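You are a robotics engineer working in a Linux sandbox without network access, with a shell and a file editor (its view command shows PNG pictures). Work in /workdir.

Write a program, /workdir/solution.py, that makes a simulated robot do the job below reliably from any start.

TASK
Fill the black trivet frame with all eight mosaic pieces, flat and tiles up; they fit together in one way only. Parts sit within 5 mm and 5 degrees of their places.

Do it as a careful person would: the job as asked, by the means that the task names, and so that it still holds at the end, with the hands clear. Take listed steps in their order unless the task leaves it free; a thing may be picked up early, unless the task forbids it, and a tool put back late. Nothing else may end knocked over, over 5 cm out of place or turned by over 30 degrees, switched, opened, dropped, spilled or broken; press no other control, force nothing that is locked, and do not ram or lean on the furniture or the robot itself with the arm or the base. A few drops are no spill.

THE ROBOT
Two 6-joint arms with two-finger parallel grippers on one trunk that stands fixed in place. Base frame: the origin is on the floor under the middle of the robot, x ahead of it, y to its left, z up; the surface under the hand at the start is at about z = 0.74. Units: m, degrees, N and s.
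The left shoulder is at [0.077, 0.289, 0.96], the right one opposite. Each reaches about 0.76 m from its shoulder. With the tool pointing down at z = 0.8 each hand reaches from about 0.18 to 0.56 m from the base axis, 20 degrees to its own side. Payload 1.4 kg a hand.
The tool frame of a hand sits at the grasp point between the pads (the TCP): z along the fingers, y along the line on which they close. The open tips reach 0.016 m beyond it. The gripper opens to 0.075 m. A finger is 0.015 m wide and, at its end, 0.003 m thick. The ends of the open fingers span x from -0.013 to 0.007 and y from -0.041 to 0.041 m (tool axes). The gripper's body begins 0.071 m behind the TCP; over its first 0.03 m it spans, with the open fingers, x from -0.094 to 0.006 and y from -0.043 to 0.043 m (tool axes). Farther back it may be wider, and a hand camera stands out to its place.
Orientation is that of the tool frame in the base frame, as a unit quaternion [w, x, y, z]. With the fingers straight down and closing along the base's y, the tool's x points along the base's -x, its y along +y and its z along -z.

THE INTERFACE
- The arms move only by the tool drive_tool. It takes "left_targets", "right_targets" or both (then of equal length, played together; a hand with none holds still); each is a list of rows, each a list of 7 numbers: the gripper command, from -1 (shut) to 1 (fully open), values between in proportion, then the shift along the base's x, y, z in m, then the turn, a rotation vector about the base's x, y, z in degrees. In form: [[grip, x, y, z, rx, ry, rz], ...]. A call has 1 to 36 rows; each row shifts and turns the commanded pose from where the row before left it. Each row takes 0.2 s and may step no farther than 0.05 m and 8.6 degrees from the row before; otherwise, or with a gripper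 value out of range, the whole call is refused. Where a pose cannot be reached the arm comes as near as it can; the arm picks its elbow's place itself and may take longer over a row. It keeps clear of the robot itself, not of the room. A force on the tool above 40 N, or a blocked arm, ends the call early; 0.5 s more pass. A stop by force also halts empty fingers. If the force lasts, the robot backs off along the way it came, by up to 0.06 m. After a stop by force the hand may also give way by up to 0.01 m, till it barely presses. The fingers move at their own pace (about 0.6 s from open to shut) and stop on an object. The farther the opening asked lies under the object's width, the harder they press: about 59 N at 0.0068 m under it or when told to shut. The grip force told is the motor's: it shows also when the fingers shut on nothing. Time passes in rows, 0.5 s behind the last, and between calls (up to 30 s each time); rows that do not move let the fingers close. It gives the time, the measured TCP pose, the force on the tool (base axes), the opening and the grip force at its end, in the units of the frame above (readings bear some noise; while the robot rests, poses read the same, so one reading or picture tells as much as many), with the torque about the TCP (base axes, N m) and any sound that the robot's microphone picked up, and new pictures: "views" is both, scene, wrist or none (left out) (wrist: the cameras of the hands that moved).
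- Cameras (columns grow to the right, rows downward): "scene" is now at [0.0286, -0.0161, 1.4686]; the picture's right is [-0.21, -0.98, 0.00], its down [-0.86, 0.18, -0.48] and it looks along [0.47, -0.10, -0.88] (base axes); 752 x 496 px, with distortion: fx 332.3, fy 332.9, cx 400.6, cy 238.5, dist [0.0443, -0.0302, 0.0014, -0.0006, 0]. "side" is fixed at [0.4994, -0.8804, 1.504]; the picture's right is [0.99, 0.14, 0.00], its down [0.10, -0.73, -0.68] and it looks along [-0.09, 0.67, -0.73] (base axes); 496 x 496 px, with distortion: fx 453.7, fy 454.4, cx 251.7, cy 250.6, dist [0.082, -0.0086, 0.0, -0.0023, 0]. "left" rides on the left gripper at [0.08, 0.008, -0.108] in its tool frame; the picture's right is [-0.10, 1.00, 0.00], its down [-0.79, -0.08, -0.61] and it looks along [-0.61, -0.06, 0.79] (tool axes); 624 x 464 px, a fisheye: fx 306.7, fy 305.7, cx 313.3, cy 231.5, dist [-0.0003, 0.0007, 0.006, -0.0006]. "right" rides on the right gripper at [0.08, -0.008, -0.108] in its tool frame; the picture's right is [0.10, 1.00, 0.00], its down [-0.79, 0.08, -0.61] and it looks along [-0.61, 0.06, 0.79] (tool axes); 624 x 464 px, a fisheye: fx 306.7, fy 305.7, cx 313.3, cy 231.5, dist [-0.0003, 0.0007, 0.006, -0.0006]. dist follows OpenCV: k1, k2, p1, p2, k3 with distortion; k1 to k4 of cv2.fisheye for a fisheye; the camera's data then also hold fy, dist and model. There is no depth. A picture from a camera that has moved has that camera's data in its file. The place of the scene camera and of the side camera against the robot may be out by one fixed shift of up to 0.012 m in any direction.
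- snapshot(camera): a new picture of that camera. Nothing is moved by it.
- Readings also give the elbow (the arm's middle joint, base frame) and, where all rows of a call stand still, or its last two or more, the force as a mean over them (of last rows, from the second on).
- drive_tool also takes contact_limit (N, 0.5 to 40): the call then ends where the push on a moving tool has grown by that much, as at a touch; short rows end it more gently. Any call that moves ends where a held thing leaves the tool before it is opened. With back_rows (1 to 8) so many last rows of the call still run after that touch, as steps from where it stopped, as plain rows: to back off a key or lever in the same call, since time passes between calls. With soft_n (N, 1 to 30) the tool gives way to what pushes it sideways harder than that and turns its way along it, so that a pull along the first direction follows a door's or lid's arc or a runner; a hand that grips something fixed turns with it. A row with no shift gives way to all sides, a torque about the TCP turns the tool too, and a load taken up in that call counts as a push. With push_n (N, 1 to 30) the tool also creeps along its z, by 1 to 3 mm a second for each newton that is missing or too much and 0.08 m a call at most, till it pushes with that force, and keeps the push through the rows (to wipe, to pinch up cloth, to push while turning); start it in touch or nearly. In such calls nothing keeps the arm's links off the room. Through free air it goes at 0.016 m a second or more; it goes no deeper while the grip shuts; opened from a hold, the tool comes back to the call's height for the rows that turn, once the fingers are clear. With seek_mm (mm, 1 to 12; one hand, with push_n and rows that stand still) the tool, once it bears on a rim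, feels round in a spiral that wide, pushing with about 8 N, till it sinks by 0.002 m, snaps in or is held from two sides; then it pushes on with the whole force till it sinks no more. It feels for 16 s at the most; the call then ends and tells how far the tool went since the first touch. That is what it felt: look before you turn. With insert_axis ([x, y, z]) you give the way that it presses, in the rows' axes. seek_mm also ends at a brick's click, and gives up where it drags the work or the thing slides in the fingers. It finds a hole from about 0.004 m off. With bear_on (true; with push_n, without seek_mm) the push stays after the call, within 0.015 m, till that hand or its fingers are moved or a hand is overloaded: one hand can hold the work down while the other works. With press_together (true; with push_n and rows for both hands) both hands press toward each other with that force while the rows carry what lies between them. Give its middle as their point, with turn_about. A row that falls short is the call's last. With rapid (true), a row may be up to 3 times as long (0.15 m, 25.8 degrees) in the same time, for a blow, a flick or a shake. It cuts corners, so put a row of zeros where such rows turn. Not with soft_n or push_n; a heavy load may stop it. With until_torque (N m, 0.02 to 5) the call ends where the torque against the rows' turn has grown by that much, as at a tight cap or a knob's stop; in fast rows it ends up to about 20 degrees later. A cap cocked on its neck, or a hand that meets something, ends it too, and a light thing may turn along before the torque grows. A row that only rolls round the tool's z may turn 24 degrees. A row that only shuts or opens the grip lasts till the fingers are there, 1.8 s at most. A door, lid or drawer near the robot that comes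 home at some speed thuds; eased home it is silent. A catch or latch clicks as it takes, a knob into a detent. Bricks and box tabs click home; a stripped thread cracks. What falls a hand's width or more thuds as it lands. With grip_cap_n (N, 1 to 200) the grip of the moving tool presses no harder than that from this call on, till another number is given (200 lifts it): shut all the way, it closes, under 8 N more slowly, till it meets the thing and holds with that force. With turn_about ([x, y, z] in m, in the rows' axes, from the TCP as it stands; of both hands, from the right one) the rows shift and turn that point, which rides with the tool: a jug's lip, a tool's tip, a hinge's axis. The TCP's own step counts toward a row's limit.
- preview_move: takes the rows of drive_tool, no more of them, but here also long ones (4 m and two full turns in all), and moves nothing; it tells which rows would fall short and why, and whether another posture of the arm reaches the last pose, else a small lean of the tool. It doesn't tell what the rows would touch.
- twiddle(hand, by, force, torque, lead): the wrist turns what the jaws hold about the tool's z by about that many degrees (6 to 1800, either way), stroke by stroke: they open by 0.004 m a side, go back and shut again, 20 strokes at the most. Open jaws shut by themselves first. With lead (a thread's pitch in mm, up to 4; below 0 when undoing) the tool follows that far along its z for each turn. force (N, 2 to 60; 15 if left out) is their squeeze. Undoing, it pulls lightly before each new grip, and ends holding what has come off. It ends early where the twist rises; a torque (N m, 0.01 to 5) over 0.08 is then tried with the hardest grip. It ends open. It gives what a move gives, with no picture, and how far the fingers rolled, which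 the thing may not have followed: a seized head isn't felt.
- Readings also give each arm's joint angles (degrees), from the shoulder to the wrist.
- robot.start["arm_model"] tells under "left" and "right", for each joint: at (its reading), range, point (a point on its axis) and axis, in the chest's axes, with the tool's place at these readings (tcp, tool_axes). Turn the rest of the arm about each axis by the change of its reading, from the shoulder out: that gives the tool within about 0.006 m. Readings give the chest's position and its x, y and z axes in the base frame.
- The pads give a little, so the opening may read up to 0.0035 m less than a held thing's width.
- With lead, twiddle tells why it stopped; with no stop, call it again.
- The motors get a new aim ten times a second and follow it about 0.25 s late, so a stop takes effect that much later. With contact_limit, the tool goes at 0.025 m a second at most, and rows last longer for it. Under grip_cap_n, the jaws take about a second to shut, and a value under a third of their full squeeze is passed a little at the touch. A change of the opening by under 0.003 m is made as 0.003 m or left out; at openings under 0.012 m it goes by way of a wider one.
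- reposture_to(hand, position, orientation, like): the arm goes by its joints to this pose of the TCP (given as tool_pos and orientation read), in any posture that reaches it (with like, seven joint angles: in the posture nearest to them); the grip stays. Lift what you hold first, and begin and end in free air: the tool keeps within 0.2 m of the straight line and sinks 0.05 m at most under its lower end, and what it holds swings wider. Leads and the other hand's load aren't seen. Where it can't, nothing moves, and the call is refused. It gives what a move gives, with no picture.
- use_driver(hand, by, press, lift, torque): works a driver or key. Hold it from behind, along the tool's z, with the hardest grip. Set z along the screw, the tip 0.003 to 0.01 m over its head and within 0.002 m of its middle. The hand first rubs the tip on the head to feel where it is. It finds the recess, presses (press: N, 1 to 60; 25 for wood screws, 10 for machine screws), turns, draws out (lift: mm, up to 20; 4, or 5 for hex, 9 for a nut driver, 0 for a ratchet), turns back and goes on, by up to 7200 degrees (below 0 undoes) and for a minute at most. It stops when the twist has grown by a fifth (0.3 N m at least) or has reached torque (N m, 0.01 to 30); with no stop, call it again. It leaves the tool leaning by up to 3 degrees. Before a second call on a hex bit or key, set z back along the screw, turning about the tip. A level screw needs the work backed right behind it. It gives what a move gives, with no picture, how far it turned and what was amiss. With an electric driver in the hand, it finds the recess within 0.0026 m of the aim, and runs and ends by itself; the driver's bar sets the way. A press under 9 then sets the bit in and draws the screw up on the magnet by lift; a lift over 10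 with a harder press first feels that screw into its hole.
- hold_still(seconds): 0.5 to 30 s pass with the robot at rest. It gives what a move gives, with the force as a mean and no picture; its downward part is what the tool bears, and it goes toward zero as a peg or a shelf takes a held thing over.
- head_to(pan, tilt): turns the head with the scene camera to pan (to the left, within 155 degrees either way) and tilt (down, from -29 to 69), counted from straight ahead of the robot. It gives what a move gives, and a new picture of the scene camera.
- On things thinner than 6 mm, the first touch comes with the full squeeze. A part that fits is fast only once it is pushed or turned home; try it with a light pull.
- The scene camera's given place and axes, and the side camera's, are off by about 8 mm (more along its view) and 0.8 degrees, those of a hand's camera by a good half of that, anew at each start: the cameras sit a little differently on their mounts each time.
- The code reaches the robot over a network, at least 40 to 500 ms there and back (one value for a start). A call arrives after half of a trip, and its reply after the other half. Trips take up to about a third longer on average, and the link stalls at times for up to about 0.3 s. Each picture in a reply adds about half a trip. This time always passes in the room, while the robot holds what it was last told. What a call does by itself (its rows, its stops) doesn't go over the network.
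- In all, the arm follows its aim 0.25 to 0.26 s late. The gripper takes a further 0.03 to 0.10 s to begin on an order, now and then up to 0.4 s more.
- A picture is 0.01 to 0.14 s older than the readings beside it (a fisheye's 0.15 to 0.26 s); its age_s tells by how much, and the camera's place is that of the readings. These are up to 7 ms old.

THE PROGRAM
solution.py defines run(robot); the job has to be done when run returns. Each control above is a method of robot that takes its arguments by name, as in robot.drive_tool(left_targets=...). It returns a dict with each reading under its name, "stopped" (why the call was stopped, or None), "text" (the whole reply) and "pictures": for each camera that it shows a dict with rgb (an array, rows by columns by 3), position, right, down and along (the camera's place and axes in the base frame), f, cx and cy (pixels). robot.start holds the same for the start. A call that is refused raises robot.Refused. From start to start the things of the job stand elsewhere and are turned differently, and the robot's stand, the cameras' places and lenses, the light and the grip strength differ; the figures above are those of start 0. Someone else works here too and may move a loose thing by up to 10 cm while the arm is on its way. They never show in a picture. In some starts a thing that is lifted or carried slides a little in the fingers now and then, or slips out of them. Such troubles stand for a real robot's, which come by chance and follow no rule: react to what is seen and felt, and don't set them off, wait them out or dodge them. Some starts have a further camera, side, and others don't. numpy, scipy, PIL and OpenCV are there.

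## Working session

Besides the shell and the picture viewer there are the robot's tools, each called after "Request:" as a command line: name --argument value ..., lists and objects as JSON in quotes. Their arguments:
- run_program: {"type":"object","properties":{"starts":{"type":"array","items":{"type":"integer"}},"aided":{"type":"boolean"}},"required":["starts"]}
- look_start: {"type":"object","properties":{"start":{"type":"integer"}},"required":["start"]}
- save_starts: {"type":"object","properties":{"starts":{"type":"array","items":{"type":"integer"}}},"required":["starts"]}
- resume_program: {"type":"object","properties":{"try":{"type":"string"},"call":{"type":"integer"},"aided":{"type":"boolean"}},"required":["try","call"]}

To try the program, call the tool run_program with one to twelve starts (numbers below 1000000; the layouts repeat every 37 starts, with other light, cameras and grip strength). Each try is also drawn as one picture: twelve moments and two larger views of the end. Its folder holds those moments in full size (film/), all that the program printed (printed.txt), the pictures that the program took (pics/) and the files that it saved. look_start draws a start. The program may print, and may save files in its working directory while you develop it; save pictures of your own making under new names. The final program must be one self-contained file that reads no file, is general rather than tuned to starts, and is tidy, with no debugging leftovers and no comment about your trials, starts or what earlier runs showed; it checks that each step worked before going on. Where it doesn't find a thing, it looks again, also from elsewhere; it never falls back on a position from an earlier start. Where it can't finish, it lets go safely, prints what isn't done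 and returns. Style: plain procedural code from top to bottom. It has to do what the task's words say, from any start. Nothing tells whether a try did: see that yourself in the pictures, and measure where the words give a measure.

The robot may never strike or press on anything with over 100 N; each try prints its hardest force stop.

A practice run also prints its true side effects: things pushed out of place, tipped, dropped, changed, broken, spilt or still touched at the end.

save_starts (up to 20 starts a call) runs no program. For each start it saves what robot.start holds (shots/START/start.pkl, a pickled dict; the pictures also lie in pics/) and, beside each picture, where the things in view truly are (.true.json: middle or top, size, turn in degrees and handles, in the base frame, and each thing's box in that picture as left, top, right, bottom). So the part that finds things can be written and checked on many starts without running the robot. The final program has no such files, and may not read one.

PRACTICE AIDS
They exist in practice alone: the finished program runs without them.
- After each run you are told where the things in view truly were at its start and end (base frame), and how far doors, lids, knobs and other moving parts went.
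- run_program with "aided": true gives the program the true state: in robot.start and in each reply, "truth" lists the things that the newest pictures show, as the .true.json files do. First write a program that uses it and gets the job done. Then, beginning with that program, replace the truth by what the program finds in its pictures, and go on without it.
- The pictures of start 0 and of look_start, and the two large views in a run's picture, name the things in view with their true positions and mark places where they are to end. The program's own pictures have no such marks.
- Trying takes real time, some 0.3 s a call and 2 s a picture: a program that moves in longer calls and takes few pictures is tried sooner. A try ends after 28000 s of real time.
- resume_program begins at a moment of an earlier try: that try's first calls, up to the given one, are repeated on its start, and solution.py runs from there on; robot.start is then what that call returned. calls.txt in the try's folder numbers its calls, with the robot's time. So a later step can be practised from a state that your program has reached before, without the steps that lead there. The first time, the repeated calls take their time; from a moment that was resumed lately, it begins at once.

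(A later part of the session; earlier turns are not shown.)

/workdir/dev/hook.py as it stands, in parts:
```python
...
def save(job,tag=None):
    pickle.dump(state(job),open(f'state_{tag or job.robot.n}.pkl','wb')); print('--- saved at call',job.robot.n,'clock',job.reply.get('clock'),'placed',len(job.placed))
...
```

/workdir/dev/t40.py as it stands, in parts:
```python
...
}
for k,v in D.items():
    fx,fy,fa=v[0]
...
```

View /tmp/ends.png

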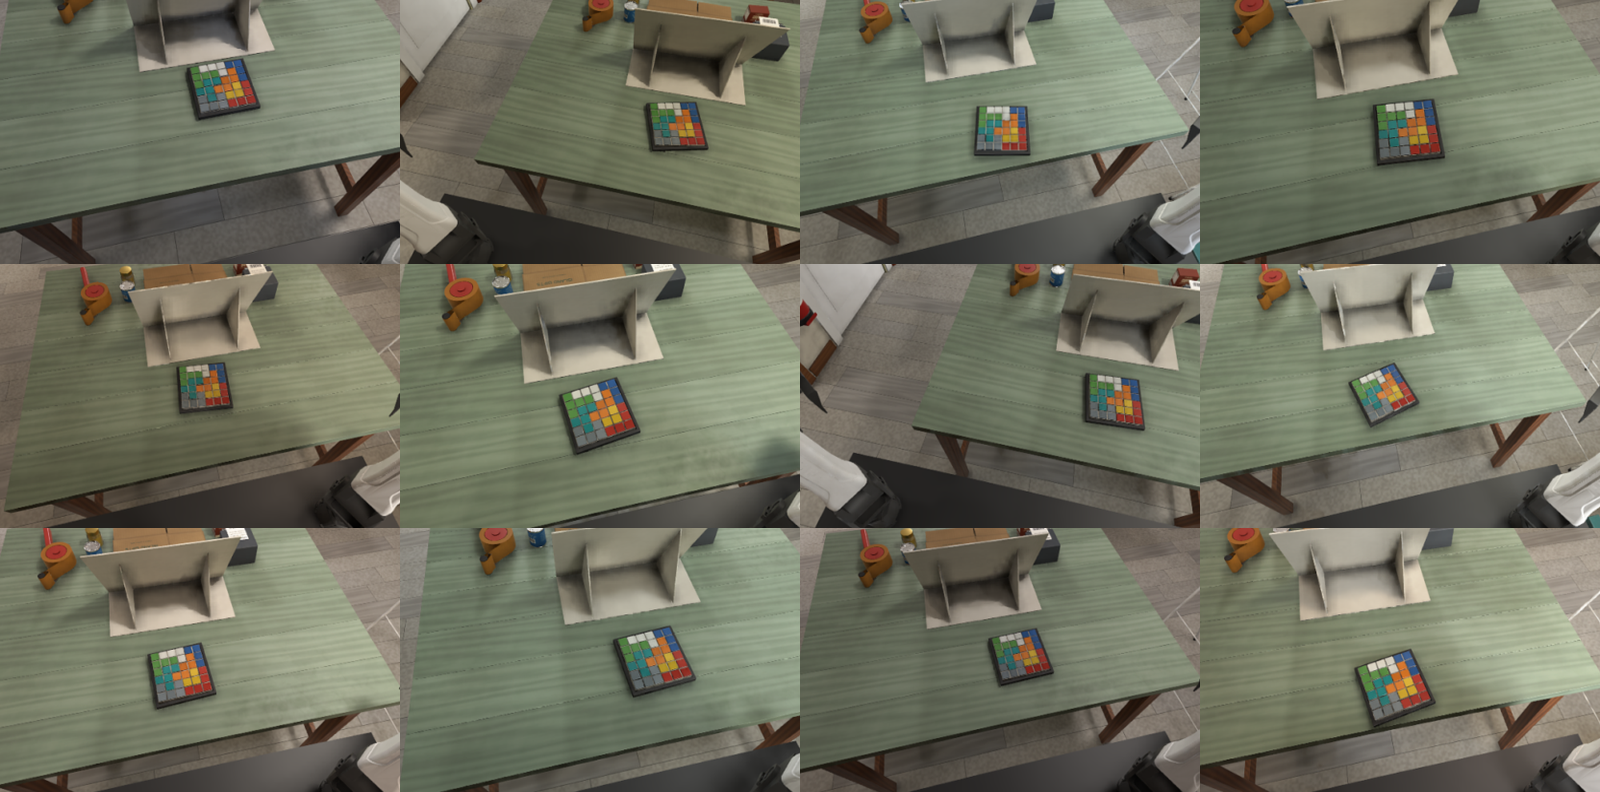

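Request:
run_program --starts '[424,425,427,429,431,433,435,436,437,439,440,443]'

```text
start 424: the program ran to its end; ended at 611 s after 288 calls; force stops 0; side effects: none; picture: runs/045_start424/film.png
truly, at the start (base frame, m): trivet frame middle [0.445, -0.236, 0.747], turned 101.0 degrees; mosaic piece middle [0.366, -0.508, 0.748], turned -96.0 degrees; mosaic piece middle [0.67, 0.213, 0.748], turned 171.0 degrees; mosaic piece middle [0.537, -0.417, 0.748], turned -86.0 degrees; mosaic piece middle [0.386, -0.065, 0.748], turned -149.0 degrees; mosaic piece middle [0.406, -0.415, 0.748], turned -82.0 degrees; mosaic piece middle [0.428, 0.132, 0.748], turned -63.0 degrees; mosaic piece middle [0.47, -0.555, 0.748], turned -103.0 degrees; mosaic piece middle [0.515, 0.003, 0.748], turned -39.0 degrees
truly, at the end (base frame, m): trivet frame middle [0.445, -0.236, 0.747], turned 101.0 degrees; mosaic piece middle [0.465, -0.207, 0.756], turned 11.0 degrees; mosaic piece middle [0.396, -0.259, 0.756], turned 11.0 degrees; mosaic piece middle [0.397, -0.193, 0.756], turned 11.0 degrees; mosaic piece middle [0.464, -0.272, 0.756], turned 11.0 degrees; mosaic piece middle [0.502, -0.266, 0.756], turned 11.0 degrees; mosaic piece middle [0.414, -0.282, 0.756], turned 11.0 degrees; mosaic piece middle [0.43, -0.227, 0.756], turned 11.0 degrees; mosaic piece middle [0.476, -0.193, 0.756], turned 11.0 degrees
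Done: all eight pieces lie in the frame.

start 425: the program ran to its end; ended at 552 s after 286 calls; force stops 0; side effects: none; picture: runs/045_start425/film.png
truly, at the start (base frame, m): trivet frame middle [0.36, -0.112, 0.747], turned 101.0 degrees; mosaic piece middle [0.557, -0.031, 0.748], turned -128.0 degrees; mosaic piece middle [0.517, 0.198, 0.748], turned -143.0 degrees; mosaic piece middle [0.408, -0.551, 0.748], turned 149.0 degrees; mosaic piece middle [0.452, 0.086, 0.748], turned -166.0 degrees; mosaic piece middle [0.505, -0.314, 0.748], turned -29.0 degrees; mosaic piece middle [0.395, 0.259, 0.748], turned 133.0 degrees; mosaic piece middle [0.383, -0.37, 0.748], turned 42.0 degrees; mosaic piece middle [0.558, 0.083, 0.748], turned 90.0 degrees
truly, at the end (base frame, m): trivet frame middle [0.36, -0.112, 0.747], turned 101.0 degrees; mosaic piece middle [0.34, -0.142, 0.756], turned -168.0 degrees; mosaic piece middle [0.408, -0.088, 0.756], turned -168.0 degrees; mosaic piece middle [0.408, -0.154, 0.756], turned -169.0 degrees; mosaic piece middle [0.34, -0.076, 0.756], turned -169.0 degrees; mosaic piece middle [0.303, -0.084, 0.756], turned -169.0 degrees; mosaic piece middle [0.39, -0.066, 0.756], turned -168.0 degrees; mosaic piece middle [0.375, -0.12, 0.756], turned -169.0 degrees; mosaic piece middle [0.329, -0.157, 0.756], turned -169.0 degrees
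truly, parts that move: gift carton left top flap turns from 90 (shut) to 0 (open) degrees: 0 at the start, 0 to 0 on the way, 0 at the end; gift carton front top flap turns from 90 (shut) to 0 (open) degrees: 0 at the start, 0 to 0 on the way, 0 at the end
Done: all eight pieces lie in the frame.

start 427: the program ran to its end; ended at 504 s after 306 calls; force stops 0; side effects: none; picture: runs/045_start427/film.png
truly, at the start (base frame, m): trivet frame middle [0.373, -0.221, 0.747], turned -91.0 degrees; mosaic piece middle [0.266, -0.388, 0.748], turned -154.0 degrees; mosaic piece middle [0.476, -0.073, 0.748], turned -167.0 degrees; mosaic piece middle [0.405, -0.509, 0.748], turned 121.0 degrees; mosaic piece middle [0.284, -0.046, 0.748], turned -154.0 degrees; mosaic piece middle [0.488, -0.401, 0.748], turned -169.0 degrees; mosaic piece middle [0.491, 0.144, 0.748], turned 11.0 degrees; mosaic piece middle [0.406, -0.652, 0.748], turned -42.0 degrees; mosaic piece middle [0.327, 0.14, 0.748], turned 92.0 degrees; leaflet middle [0.671, -0.24, 0.873], turned 90.0 degrees
truly, at the end (base frame, m): trivet frame middle [0.373, -0.221, 0.747], turned -91.0 degrees; mosaic piece middle [0.347, -0.246, 0.756], turned 179.0 degrees; mosaic piece middle [0.425, -0.21, 0.756], turned 179.0 degrees; mosaic piece middle [0.411, -0.273, 0.756], turned 179.0 degrees; mosaic piece middle [0.362, -0.183, 0.756], turned 179.0 degrees; mosaic piece middle [0.324, -0.181, 0.756], turned 179.0 degrees; mosaic piece middle [0.413, -0.184, 0.756], turned 179.0 degrees; mosaic piece middle [0.387, -0.235, 0.756], turned 179.0 degrees; mosaic piece middle [0.334, -0.258, 0.756], turned 179.0 degrees
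Trouble: green slipped out of the fingers
Done: all eight pieces lie in the frame.

start 429: the program ran to its end; ended at 618 s after 324 calls; force stops 0; side effects: none; picture: runs/045_start429/film.png
truly, at the start (base frame, m): trivet frame middle [0.405, -0.178, 0.747], turned -81.0 degrees; mosaic piece middle [0.557, -0.179, 0.748], turned 158.0 degrees; mosaic piece middle [0.329, 0.172, 0.748], turned -169.0 degrees; mosaic piece middle [0.337, -0.389, 0.748], turned -36.0 degrees; mosaic piece middle [0.44, 0.013, 0.748], turned -82.0 degrees; mosaic piece middle [0.581, -0.417, 0.748], turned -57.0 degrees; mosaic piece middle [0.505, 0.304, 0.748], turned 76.0 degrees; mosaic piece middle [0.565, -0.52, 0.748], turned -101.0 degrees; mosaic piece middle [0.566, 0.068, 0.748], turned 89.0 degrees
truly, at the end (base frame, m): trivet frame middle [0.405, -0.178, 0.747], turned -81.0 degrees; mosaic piece middle [0.382, -0.207, 0.756], turned -171.0 degrees; mosaic piece middle [0.455, -0.156, 0.756], turned -171.0 degrees; mosaic piece middle [0.45, -0.222, 0.756], turned -171.0 degrees; mosaic piece middle [0.387, -0.14, 0.756], turned -172.0 degrees; mosaic piece middle [0.347, -0.146, 0.756], turned -171.0 degrees; mosaic piece middle [0.438, -0.133, 0.756], turned -171.0 degrees; mosaic piece middle [0.418, -0.188, 0.756], turned -172.0 degrees; mosaic piece middle [0.372, -0.221, 0.756], turned -171.0 degrees
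truly, parts that move: gift carton left top flap turns from 90 (shut) to 0 (open) degrees: 0 at the start, 0 to 0 on the way, 0 at the end; gift carton front top flap turns from 90 (shut) to 0 (open) degrees: 0 at the start, 0 to 0 on the way, 0 at the end; gift carton right top flap turns from 90 (shut) to 0 (open) degrees: -0 at the start, -0 to -0 on the way, -0 at the end; gift carton back top flap turns from 90 (shut) to 0 (open) degrees: 0 at the start, 0 to 0 on the way, 0 at the end
Trouble: missed the grip on teal
Done: all eight pieces lie in the frame.

start 431: the program ran to its end; ended at 475 s after 303 calls; force stops 0; side effects: none; picture: runs/045_start431/film.png
truly, at the start (base frame, m): trivet frame middle [0.586, -0.244, 0.747], turned 139.0 degrees; mosaic piece middle [0.377, -0.533, 0.748], turned -37.0 degrees; mosaic piece middle [0.573, 0.143, 0.748], turned -6.0 degrees; mosaic piece middle [0.48, -0.566, 0.748], turned -45.0 degrees; mosaic piece middle [0.429, -0.02, 0.748], turned 5.0 degrees; mosaic piece middle [0.476, -0.425, 0.748], turned 96.0 degrees; mosaic piece middle [0.439, 0.089, 0.748], turned -12.0 degrees; mosaic piece middle [0.598, -0.512, 0.748], turned 117.0 degrees; mosaic piece middle [0.606, -0.01, 0.748], turned 36.0 degrees
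truly, at the end (base frame, m): trivet frame middle [0.586, -0.244, 0.747], turned 139.0 degrees; mosaic piece middle [0.584, -0.209, 0.756], turned 49.0 degrees; mosaic piece middle [0.562, -0.293, 0.756], turned 49.0 degrees; mosaic piece middle [0.523, -0.24, 0.756], turned 49.0 degrees; mosaic piece middle [0.624, -0.262, 0.756], turned 49.0 degrees; mosaic piece middle [0.65, -0.231, 0.756], turned 48.0 degrees; mosaic piece middle [0.59, -0.3, 0.756], turned 49.0 degrees; mosaic piece middle [0.569, -0.247, 0.756], turned 49.0 degrees; mosaic piece middle [0.583, -0.19, 0.756], turned 48.0 degrees
truly, parts that move: gift carton back top flap turns from 90 (shut) to 0 (open) degrees: 0 at the start, 0 to 0 on the way, 0 at the end
Trouble: white is no longer where it was
Done: all eight pieces lie in the frame.

start 433: the program ran to its end; ended at 590 s after 324 calls; force stops 0; side effects: none; picture: runs/045_start433/film.png
truly, at the start (base frame, m): trivet frame middle [0.479, -0.178, 0.747], turned 3.0 degrees; mosaic piece middle [0.308, -0.086, 0.748], turned 119.0 degrees; mosaic piece middle [0.415, 0.282, 0.748], turned 74.0 degrees; mosaic piece middle [0.326, -0.296, 0.748], turned 60.0 degrees; mosaic piece middle [0.461, 0.146, 0.748], turned 115.0 degrees; mosaic piece middle [0.439, -0.533, 0.748], turned -75.0 degrees; mosaic piece middle [0.314, 0.224, 0.748], turned 94.0 degrees; mosaic piece middle [0.376, -0.418, 0.748], turned 146.0 degrees; mosaic piece middle [0.338, 0.098, 0.748], turned 2.0 degrees
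truly, at the end (base frame, m): trivet frame middle [0.479, -0.178, 0.747], turned 3.0 degrees; mosaic piece middle [0.454, -0.205, 0.756], turned -177.0 degrees; mosaic piece middle [0.529, -0.162, 0.756], turned -177.0 degrees; mosaic piece middle [0.519, -0.226, 0.756], turned -177.0 degrees; mosaic piece middle [0.464, -0.14, 0.756], turned -177.0 degrees; mosaic piece middle [0.425, -0.141, 0.756], turned -177.0 degrees; mosaic piece middle [0.515, -0.137, 0.756], turned -177.0 degrees; mosaic piece middle [0.492, -0.19, 0.756], turned -177.0 degrees; mosaic piece middle [0.441, -0.218, 0.756], turned -177.0 degrees
Trouble: white is no longer where it was
Done: all eight pieces lie in the frame.

start 435: the program ran to its end; ended at 662 s after 347 calls; force stops 0; side effects: none; picture: runs/045_start435/film.png
truly, at the start (base frame, m): trivet frame middle [0.417, -0.308, 0.747], turned -82.0 degrees; mosaic piece middle [0.57, -0.411, 0.748], turned -90.0 degrees; mosaic piece middle [0.686, 0.049, 0.748], turned -121.0 degrees; mosaic piece middle [0.475, -0.646, 0.748], turned 178.0 degrees; mosaic piece middle [0.381, -0.116, 0.748], turned 145.0 degrees; mosaic piece middle [0.572, -0.283, 0.748], turned -17.0 degrees; mosaic piece middle [0.464, 0.165, 0.748], turned 140.0 degrees; mosaic piece middle [0.752, -0.545, 0.748], turned -147.0 degrees; mosaic piece middle [0.519, -0.071, 0.748], turned -15.0 degrees
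truly, at the end (base frame, m): trivet frame middle [0.417, -0.308, 0.747], turned -82.0 degrees; mosaic piece middle [0.438, -0.28, 0.756], turned 7.0 degrees; mosaic piece middle [0.366, -0.328, 0.756], turned 7.0 degrees; mosaic piece middle [0.372, -0.262, 0.756], turned 7.0 degrees; mosaic piece middle [0.433, -0.345, 0.756], turned 7.0 degrees; mosaic piece middle [0.472, -0.34, 0.756], turned 7.0 degrees; mosaic piece middle [0.382, -0.351, 0.756], turned 7.0 degrees; mosaic piece middle [0.402, -0.297, 0.756], turned 7.0 degrees; mosaic piece middle [0.451, -0.265, 0.756], turned 7.0 degrees
truly, parts that move: gift carton right top flap turns from 90 (shut) to 0 (open) degrees: -0 at the start, -0 to -0 on the way, -0 at the end; gift carton back top flap turns from 90 (shut) to 0 (open) degrees: 0 at the start, 0 to 0 on the way, 0 at the end; gift carton left top flap turns from 90 (shut) to 0 (open) degrees: 0 at the start, 0 to 0 on the way, 0 at the end; gift carton front top flap turns from 90 (shut) to 0 (open) degrees: 0 at the start, 0 to 0 on the way, 0 at the end; gift carton left wall turns from 90 (shut) to 0 (open) degrees: 2 at the start, 2 to 2 on the way, 2 at the end
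Done: all eight pieces lie in the frame.

start 436: the program ran to its end; ended at 540 s after 303 calls; force stops 0; side effects: none; picture: runs/045_start436/film.png
truly, at the start (base frame, m): trivet frame middle [0.48, -0.151, 0.747], turned -88.0 degrees; mosaic piece middle [0.306, -0.029, 0.748], turned 149.0 degrees; mosaic piece middle [0.338, 0.101, 0.748], turned -89.0 degrees; mosaic piece middle [0.425, -0.541, 0.748], turned -70.0 degrees; mosaic piece middle [0.503, 0.208, 0.748], turned 98.0 degrees; mosaic piece middle [0.321, -0.204, 0.748], turned -13.0 degrees; mosaic piece middle [0.35, 0.255, 0.748], turned -175.0 degrees; mosaic piece middle [0.465, -0.363, 0.748], turned -18.0 degrees; mosaic piece middle [0.446, 0.05, 0.748], turned 135.0 degrees
truly, at the end (base frame, m): trivet frame middle [0.48, -0.151, 0.747], turned -88.0 degrees; mosaic piece middle [0.456, -0.177, 0.756], turned -178.0 degrees; mosaic piece middle [0.533, -0.136, 0.756], turned -178.0 degrees; mosaic piece middle [0.52, -0.201, 0.756], turned -178.0 degrees; mosaic piece middle [0.467, -0.113, 0.756], turned -178.0 degrees; mosaic piece middle [0.428, -0.114, 0.756], turned -178.0 degrees; mosaic piece middle [0.519, -0.111, 0.756], turned -177.0 degrees; mosaic piece middle [0.494, -0.163, 0.756], turned -178.0 degrees; mosaic piece middle [0.442, -0.191, 0.756], turned -178.0 degrees
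truly, parts that move: gift carton front top flap turns from 90 (shut) to 0 (open) degrees: 0 at the start, 0 to 0 on the way, 0 at the end; gift carton back top flap turns from 90 (shut) to 0 (open) degrees: 0 at the start, 0 to 0 on the way, 0 at the end
Done: all eight pieces lie in the frame.

start 437: the program ran to its end; ended at 524 s after 313 calls; force stops 0; side effects: none; picture: runs/045_start437/film.png
truly, at the start (base frame, m): trivet frame middle [0.519, -0.057, 0.747], turned -2.0 degrees; mosaic piece middle [0.357, -0.071, 0.748], turned -36.0 degrees; mosaic piece middle [0.668, 0.192, 0.748], turned -160.0 degrees; mosaic piece middle [0.391, -0.223, 0.748], turned -119.0 degrees; mosaic piece middle [0.523, 0.153, 0.748], turned -96.0 degrees; mosaic piece middle [0.374, -0.451, 0.748], turned -66.0 degrees; mosaic piece middle [0.41, 0.274, 0.748], turned -4.0 degrees; mosaic piece middle [0.561, -0.299, 0.748], turned -97.0 degrees; mosaic piece middle [0.407, 0.111, 0.748], turned 141.0 degrees
truly, at the end (base frame, m): trivet frame middle [0.519, -0.057, 0.747], turned -2.0 degrees; mosaic piece middle [0.493, -0.082, 0.756], turned 179.0 degrees; mosaic piece middle [0.573, -0.045, 0.756], turned 179.0 degrees; mosaic piece middle [0.556, -0.109, 0.756], turned 178.0 degrees; mosaic piece middle [0.508, -0.018, 0.756], turned 179.0 degrees; mosaic piece middle [0.468, -0.017, 0.756], turned 178.0 degrees; mosaic piece middle [0.56, -0.02, 0.756], turned 179.0 degrees; mosaic piece middle [0.531, -0.07, 0.756], turned 179.0 degrees; mosaic piece middle [0.478, -0.094, 0.756], turned 178.0 degrees
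truly, parts that move: gift carton back top flap turns from 90 (shut) to 0 (open) degrees: 0 at the start, 0 to 0 on the way, 0 at the end
Trouble: grey is no longer where it was
Done: all eight pieces lie in the frame.

start 439: the program ran to its end; ended at 620 s after 344 calls; force stops 0; side effects: none; picture: runs/045_start439/film.png
truly, at the start (base frame, m): trivet frame middle [0.58, -0.132, 0.747], turned 1.0 degrees; mosaic piece middle [0.44, -0.294, 0.748], turned -116.0 degrees; mosaic piece middle [0.561, 0.281, 0.748], turned 122.0 degrees; mosaic piece middle [0.448, -0.498, 0.748], turned -56.0 degrees; mosaic piece middle [0.504, 0.034, 0.748], turned -162.0 degrees; mosaic piece middle [0.744, -0.437, 0.748], turned 168.0 degrees; mosaic piece middle [0.432, 0.176, 0.748], turned 21.0 degrees; mosaic piece middle [0.64, -0.292, 0.748], turned 68.0 degrees; mosaic piece middle [0.414, -0.146, 0.748], turned -49.0 degrees
truly, at the end (base frame, m): trivet frame middle [0.58, -0.132, 0.747], turned 1.0 degrees; mosaic piece middle [0.554, -0.158, 0.756], turned 180.0 degrees; mosaic piece middle [0.632, -0.119, 0.756], turned -179.0 degrees; mosaic piece middle [0.617, -0.183, 0.756], turned -180.0 degrees; mosaic piece middle [0.567, -0.093, 0.756], turned -180.0 degrees; mosaic piece middle [0.528, -0.093, 0.756], turned 180.0 degrees; mosaic piece middle [0.618, -0.094, 0.756], turned -179.0 degrees; mosaic piece middle [0.592, -0.144, 0.756], turned -180.0 degrees; mosaic piece middle [0.54, -0.17, 0.756], turned -180.0 degrees
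truly, parts that move: gift carton front top flap turns from 90 (shut) to 0 (open) degrees: 0 at the start, 0 to 0 on the way, 0 at the end; gift carton back top flap turns from 90 (shut) to 0 (open) degrees: 0 at the start, 0 to 0 on the way, 0 at the end; gift carton left top flap turns from 90 (shut) to 0 (open) degrees: 0 at the start, 0 to 0 on the way, 0 at the end; gift carton left wall turns from 90 (shut) to 0 (open) degrees: 2 at the start, 2 to 2 on the way, 2 at the end
Done: all eight pieces lie in the frame.

start 440: the program ran to its end; ended at 580 s after 346 calls; force stops 0; side effects: none; picture: runs/045_start440/film.png
truly, at the start (base frame, m): trivet frame middle [0.596, -0.083, 0.747], turned 173.0 degrees; mosaic piece middle [0.424, -0.184, 0.748], turned 167.0 degrees; mosaic piece middle [0.56, 0.231, 0.748], turned 131.0 degrees; mosaic piece middle [0.472, -0.442, 0.748], turned 108.0 degrees; mosaic piece middle [0.439, 0.081, 0.748], turned -170.0 degrees; mosaic piece middle [0.602, -0.416, 0.748], turned 40.0 degrees; mosaic piece middle [0.741, 0.225, 0.748], turned -48.0 degrees; mosaic piece middle [0.557, -0.266, 0.748], turned 85.0 degrees; mosaic piece middle [0.411, -0.085, 0.748], turned -63.0 degrees
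truly, at the end (base frame, m): trivet frame middle [0.596, -0.083, 0.747], turned 173.0 degrees; mosaic piece middle [0.575, -0.054, 0.756], turned 83.0 degrees; mosaic piece middle [0.602, -0.137, 0.756], turned 83.0 degrees; mosaic piece middle [0.54, -0.114, 0.756], turned 83.0 degrees; mosaic piece middle [0.637, -0.076, 0.756], turned 82.0 degrees; mosaic piece middle [0.642, -0.037, 0.756], turned 83.0 degrees; mosaic piece middle [0.629, -0.127, 0.756], turned 82.0 degrees; mosaic piece middle [0.582, -0.093, 0.756], turned 83.0 degrees; mosaic piece middle [0.564, -0.039, 0.756], turned 83.0 degrees
truly, parts that move: gift carton right top flap turns from 90 (shut) to 0 (open) degrees: -0 at the start, -0 to -0 on the way, -0 at the end; gift carton back top flap turns from 90 (shut) to 0 (open) degrees: 0 at the start, 0 to 0 on the way, 0 at the end; gift carton back wall turns from 90 (shut) to 0 (open) degrees: 178 at the start, 178 to 178 on the way, 178 at the end; gift carton right wall turns from 90 (shut) to 0 (open) degrees: 2 at the start, 2 to 2 on the way, 2 at the end; gift carton front top flap turns from 90 (shut) to 0 (open) degrees: 0 at the start, 0 to 0 on the way, 0 at the end; gift carton left top flap turns from 90 (shut) to 0 (open) degrees: 0 at the start, 0 to 0 on the way, 0 at the end
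Done: all eight pieces lie in the frame.

start 443: the program ran to its end; ended at 756 s after 388 calls; force stops 0; side effects: none; picture: runs/045_start443/film.png
truly, at the start (base frame, m): trivet frame middle [0.542, -0.248, 0.747], turned 78.0 degrees; mosaic piece middle [0.456, -0.506, 0.748], turned -159.0 degrees; mosaic piece middle [0.595, 0.0, 0.748], turned 21.0 degrees; mosaic piece middle [0.437, -0.665, 0.748], turned -97.0 degrees; mosaic piece middle [0.373, -0.313, 0.748], turned 159.0 degrees; mosaic piece middle [0.557, -0.452, 0.748], turned -39.0 degrees; mosaic piece middle [0.556, 0.117, 0.748], turned 27.0 degrees; mosaic piece middle [0.668, -0.62, 0.748], turned -96.0 degrees; mosaic piece middle [0.434, 0.035, 0.748], turned 54.0 degrees
truly, at the end (base frame, m): trivet frame middle [0.542, -0.248, 0.747], turned 78.0 degrees; mosaic piece middle [0.513, -0.267, 0.756], turned 169.0 degrees; mosaic piece middle [0.597, -0.245, 0.756], turned 168.0 degrees; mosaic piece middle [0.571, -0.305, 0.756], turned 169.0 degrees; mosaic piece middle [0.538, -0.206, 0.756], turned 169.0 degrees; mosaic piece middle [0.501, -0.199, 0.756], turned 168.0 degrees; mosaic piece middle [0.588, -0.217, 0.756], turned 168.0 degrees; mosaic piece middle [0.554, -0.261, 0.756], turned 169.0 degrees; mosaic piece middle [0.495, -0.278, 0.756], turned 167.0 degrees
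truly, parts that move: gift carton right top flap turns from 90 (shut) to 0 (open) degrees: -0 at the start, -0 to -0 on the way, -0 at the end; gift carton left top flap turns from 90 (shut) to 0 (open) degrees: 0 at the start, 0 to 0 on the way, 0 at the end
Done: all eight pieces lie in the frame.
```

```bash
cd /workdir; cmp solution.py runs/045_start443/solution.py && echo same file; python - <<'EOF'
t=open('/workdir/dev/t40.py').read()
a,b=t.index('D={'),t.index('for k,v in D.items()')
D='''D={
424:[(.445,-.236,101),(.465,-.207,11),(.396,-.259,11),(.397,-.193,11),(.464,-.272,11),(.502,-.266,11),(.414,-.282,11),(.43,-.227,11),(.476,-.193,11)],
425:[(.36,-.112,101),(.34,-.142,-168),(.408,-.088,-168),(.408,-.154,-169),(.34,-.076,-169),(.303,-.084,-169),(.39,-.066,-168),(.375,-.12,-169),(.329,-.157,-169)],
427:[(.373,-.221,-91),(.347,-.246,179),(.425,-.21,179),(.411,-.273,179),(.362,-.183,179),(.324,-.181,179),(.413,-.184,179),(.387,-.235,179),(.334,-.258,179)],
429:[(.405,-.178,-81),(.382,-.207,-171),(.455,-.156,-171),(.45,-.222,-171),(.387,-.14,-172),(.347,-.146,-171),(.438,-.133,-171),(.418,-.188,-172),(.372,-.221,-171)],
431:[(.586,-.244,139),(.584,-.209,49),(.562,-.293,49),(.523,-.24,49),(.624,-.262,49),(.65,-.231,48),(.59,-.3,49),(.569,-.247,49),(.583,-.19,48)],
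433:[(.479,-.178,3),(.454,-.205,-177),(.529,-.162,-177),(.519,-.226,-177),(.464,-.14,-177),(.425,-.141,-177),(.515,-.137,-177),(.492,-.19,-177),(.441,-.218,-177)],
435:[(.417,-.308,-82),(.438,-.28,7),(.366,-.328,7),(.372,-.262,7),(.433,-.345,7),(.472,-.34,7),(.382,-.351,7),(.402,-.297,7),(.451,-.265,7)],
436:[(.48,-.151,-88),(.456,-.177,-178),(.533,-.136,-178),(.52,-.201,-178),(.467,-.113,-178),(.428,-.114,-178),(.519,-.111,-177),(.494,-.163,-178),(.442,-.191,-178)],
437:[(.519,-.057,-2),(.493,-.082,179),(.573,-.045,179),(.556,-.109,178),(.508,-.018,179),(.468,-.017,178),(.56,-.02,179),(.531,-.07,179),(.478,-.094,178)],
439:[(.58,-.132,1),(.554,-.158,180),(.632,-.119,-179),(.617,-.183,-180),(.567,-.093,-180),(.528,-.093,180),(.618,-.094,-179),(.592,-.144,-180),(.54,-.17,-180)],
440:[(.596,-.083,173),(.575,-.054,83),(.602,-.137,83),(.54,-.114,83),(.637,-.076,82),(.642,-.037,83),(.629,-.127,82),(.582,-.093,83),(.564,-.039,83)],
443:[(.542,-.248,78),(.513,-.267,169),(.597,-.245,168),(.571,-.305,169),(.538,-.206,169),(.501,-.199,168),(.588,-.217,168),(.554,-.261,169),(.495,-.278,167)],
}
'''
exec(t[:a]+D+t[b:])
from PIL import Image
import glob
out=Image.new('RGB',(4*400,3*264))
for i,k in enumerate((424,425,427,429,431,433,435,436,437,439,440,443)):
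    im=Image.open(sorted(glob.glob(f'/workdir/runs/045_start{k}/film/*.png'))[-1]).convert('RGB')
    w,h=im.size
    out.paste(im.crop((int(w*.2),int(h*.15),int(w*.85),int(h*.8))).resize((400,264),Image.LANCZOS),(i%4*400,i//4*264))
out.save('/tmp/ends.png')
EOF
cat runs/04[45]_*/printed.txt | sed 's/\(white\|green\|teal\|orange\|grey\|yellow\|red\|blue\)/X/' | sort | uniq -c; grep -l slipped runs/04[45]_*/printed.txt
```

```text
same file
424 quarter 270 max mm 2.7 max deg 0
425 quarter 90 max mm 2.3 max deg 1
427 quarter 270 max mm 2.3 max deg 0
429 quarter 270 max mm 2.1 max deg 1
431 quarter 270 max mm 2.2 max deg 1
433 quarter 180 max mm 2.5 max deg 0
435 quarter 90 max mm 2.3 max deg 1
436 quarter 270 max mm 1.5 max deg 1
437 quarter 180 max mm 1.8 max deg 1
439 quarter 180 max mm 2.9 max deg 1
440 quarter 270 max mm 2.0 max deg 1
443 quarter 90 max mm 3.1 max deg 1
     24 Done: all eight pieces lie in the frame.
      5 Trouble: X is no longer where it was
      6 Trouble: X slipped out of the fingers
      1 Trouble: missed the grip on X
runs/044_start412/printed.txt
runs/044_start414/printed.txt
runs/044_start420/printed.txt
runs/045_start427/printed.txt
```

View /tmp/ends.png

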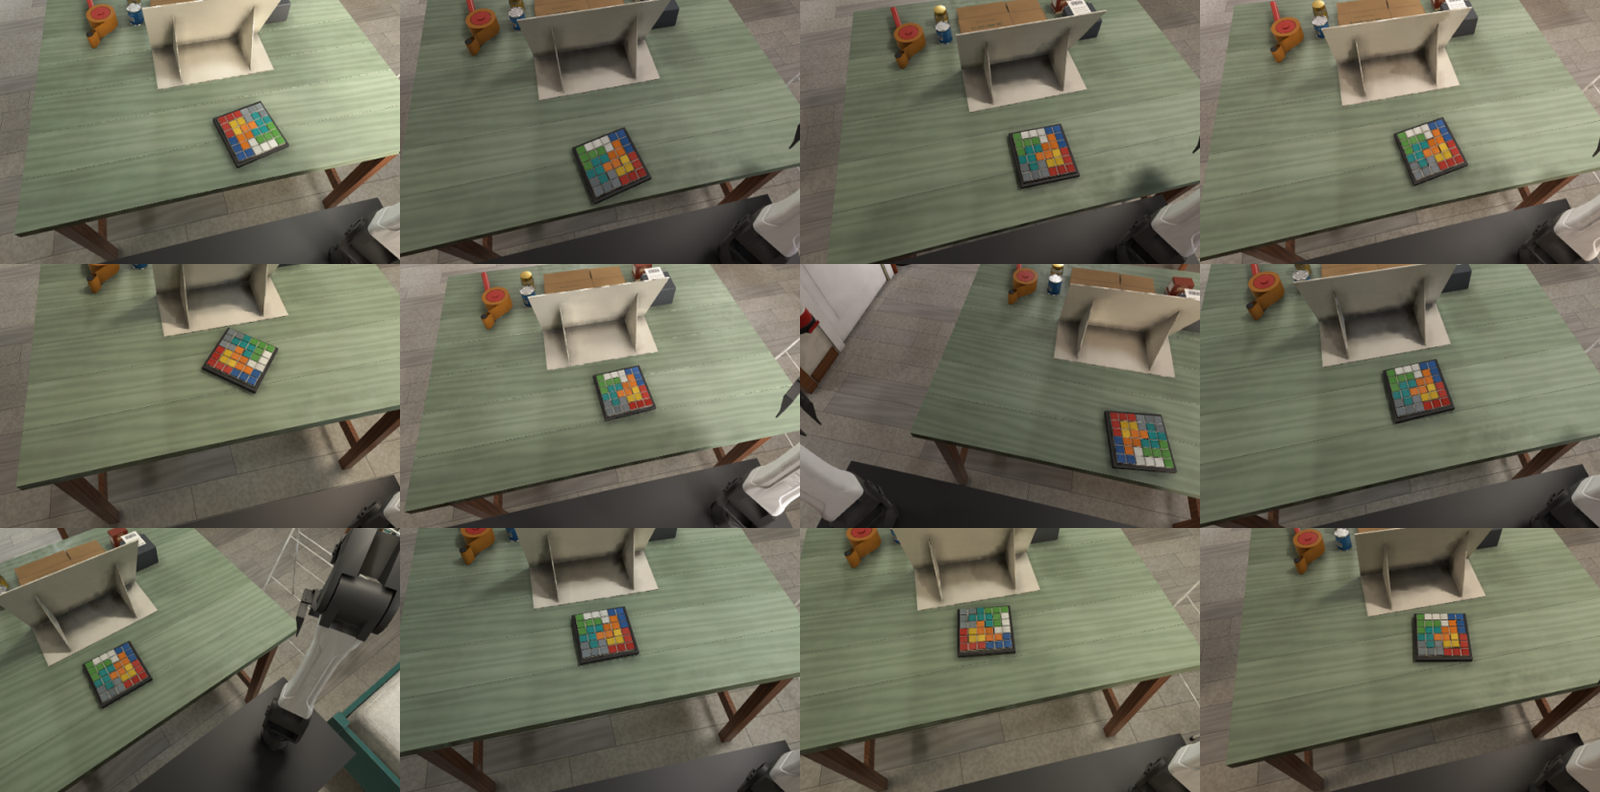

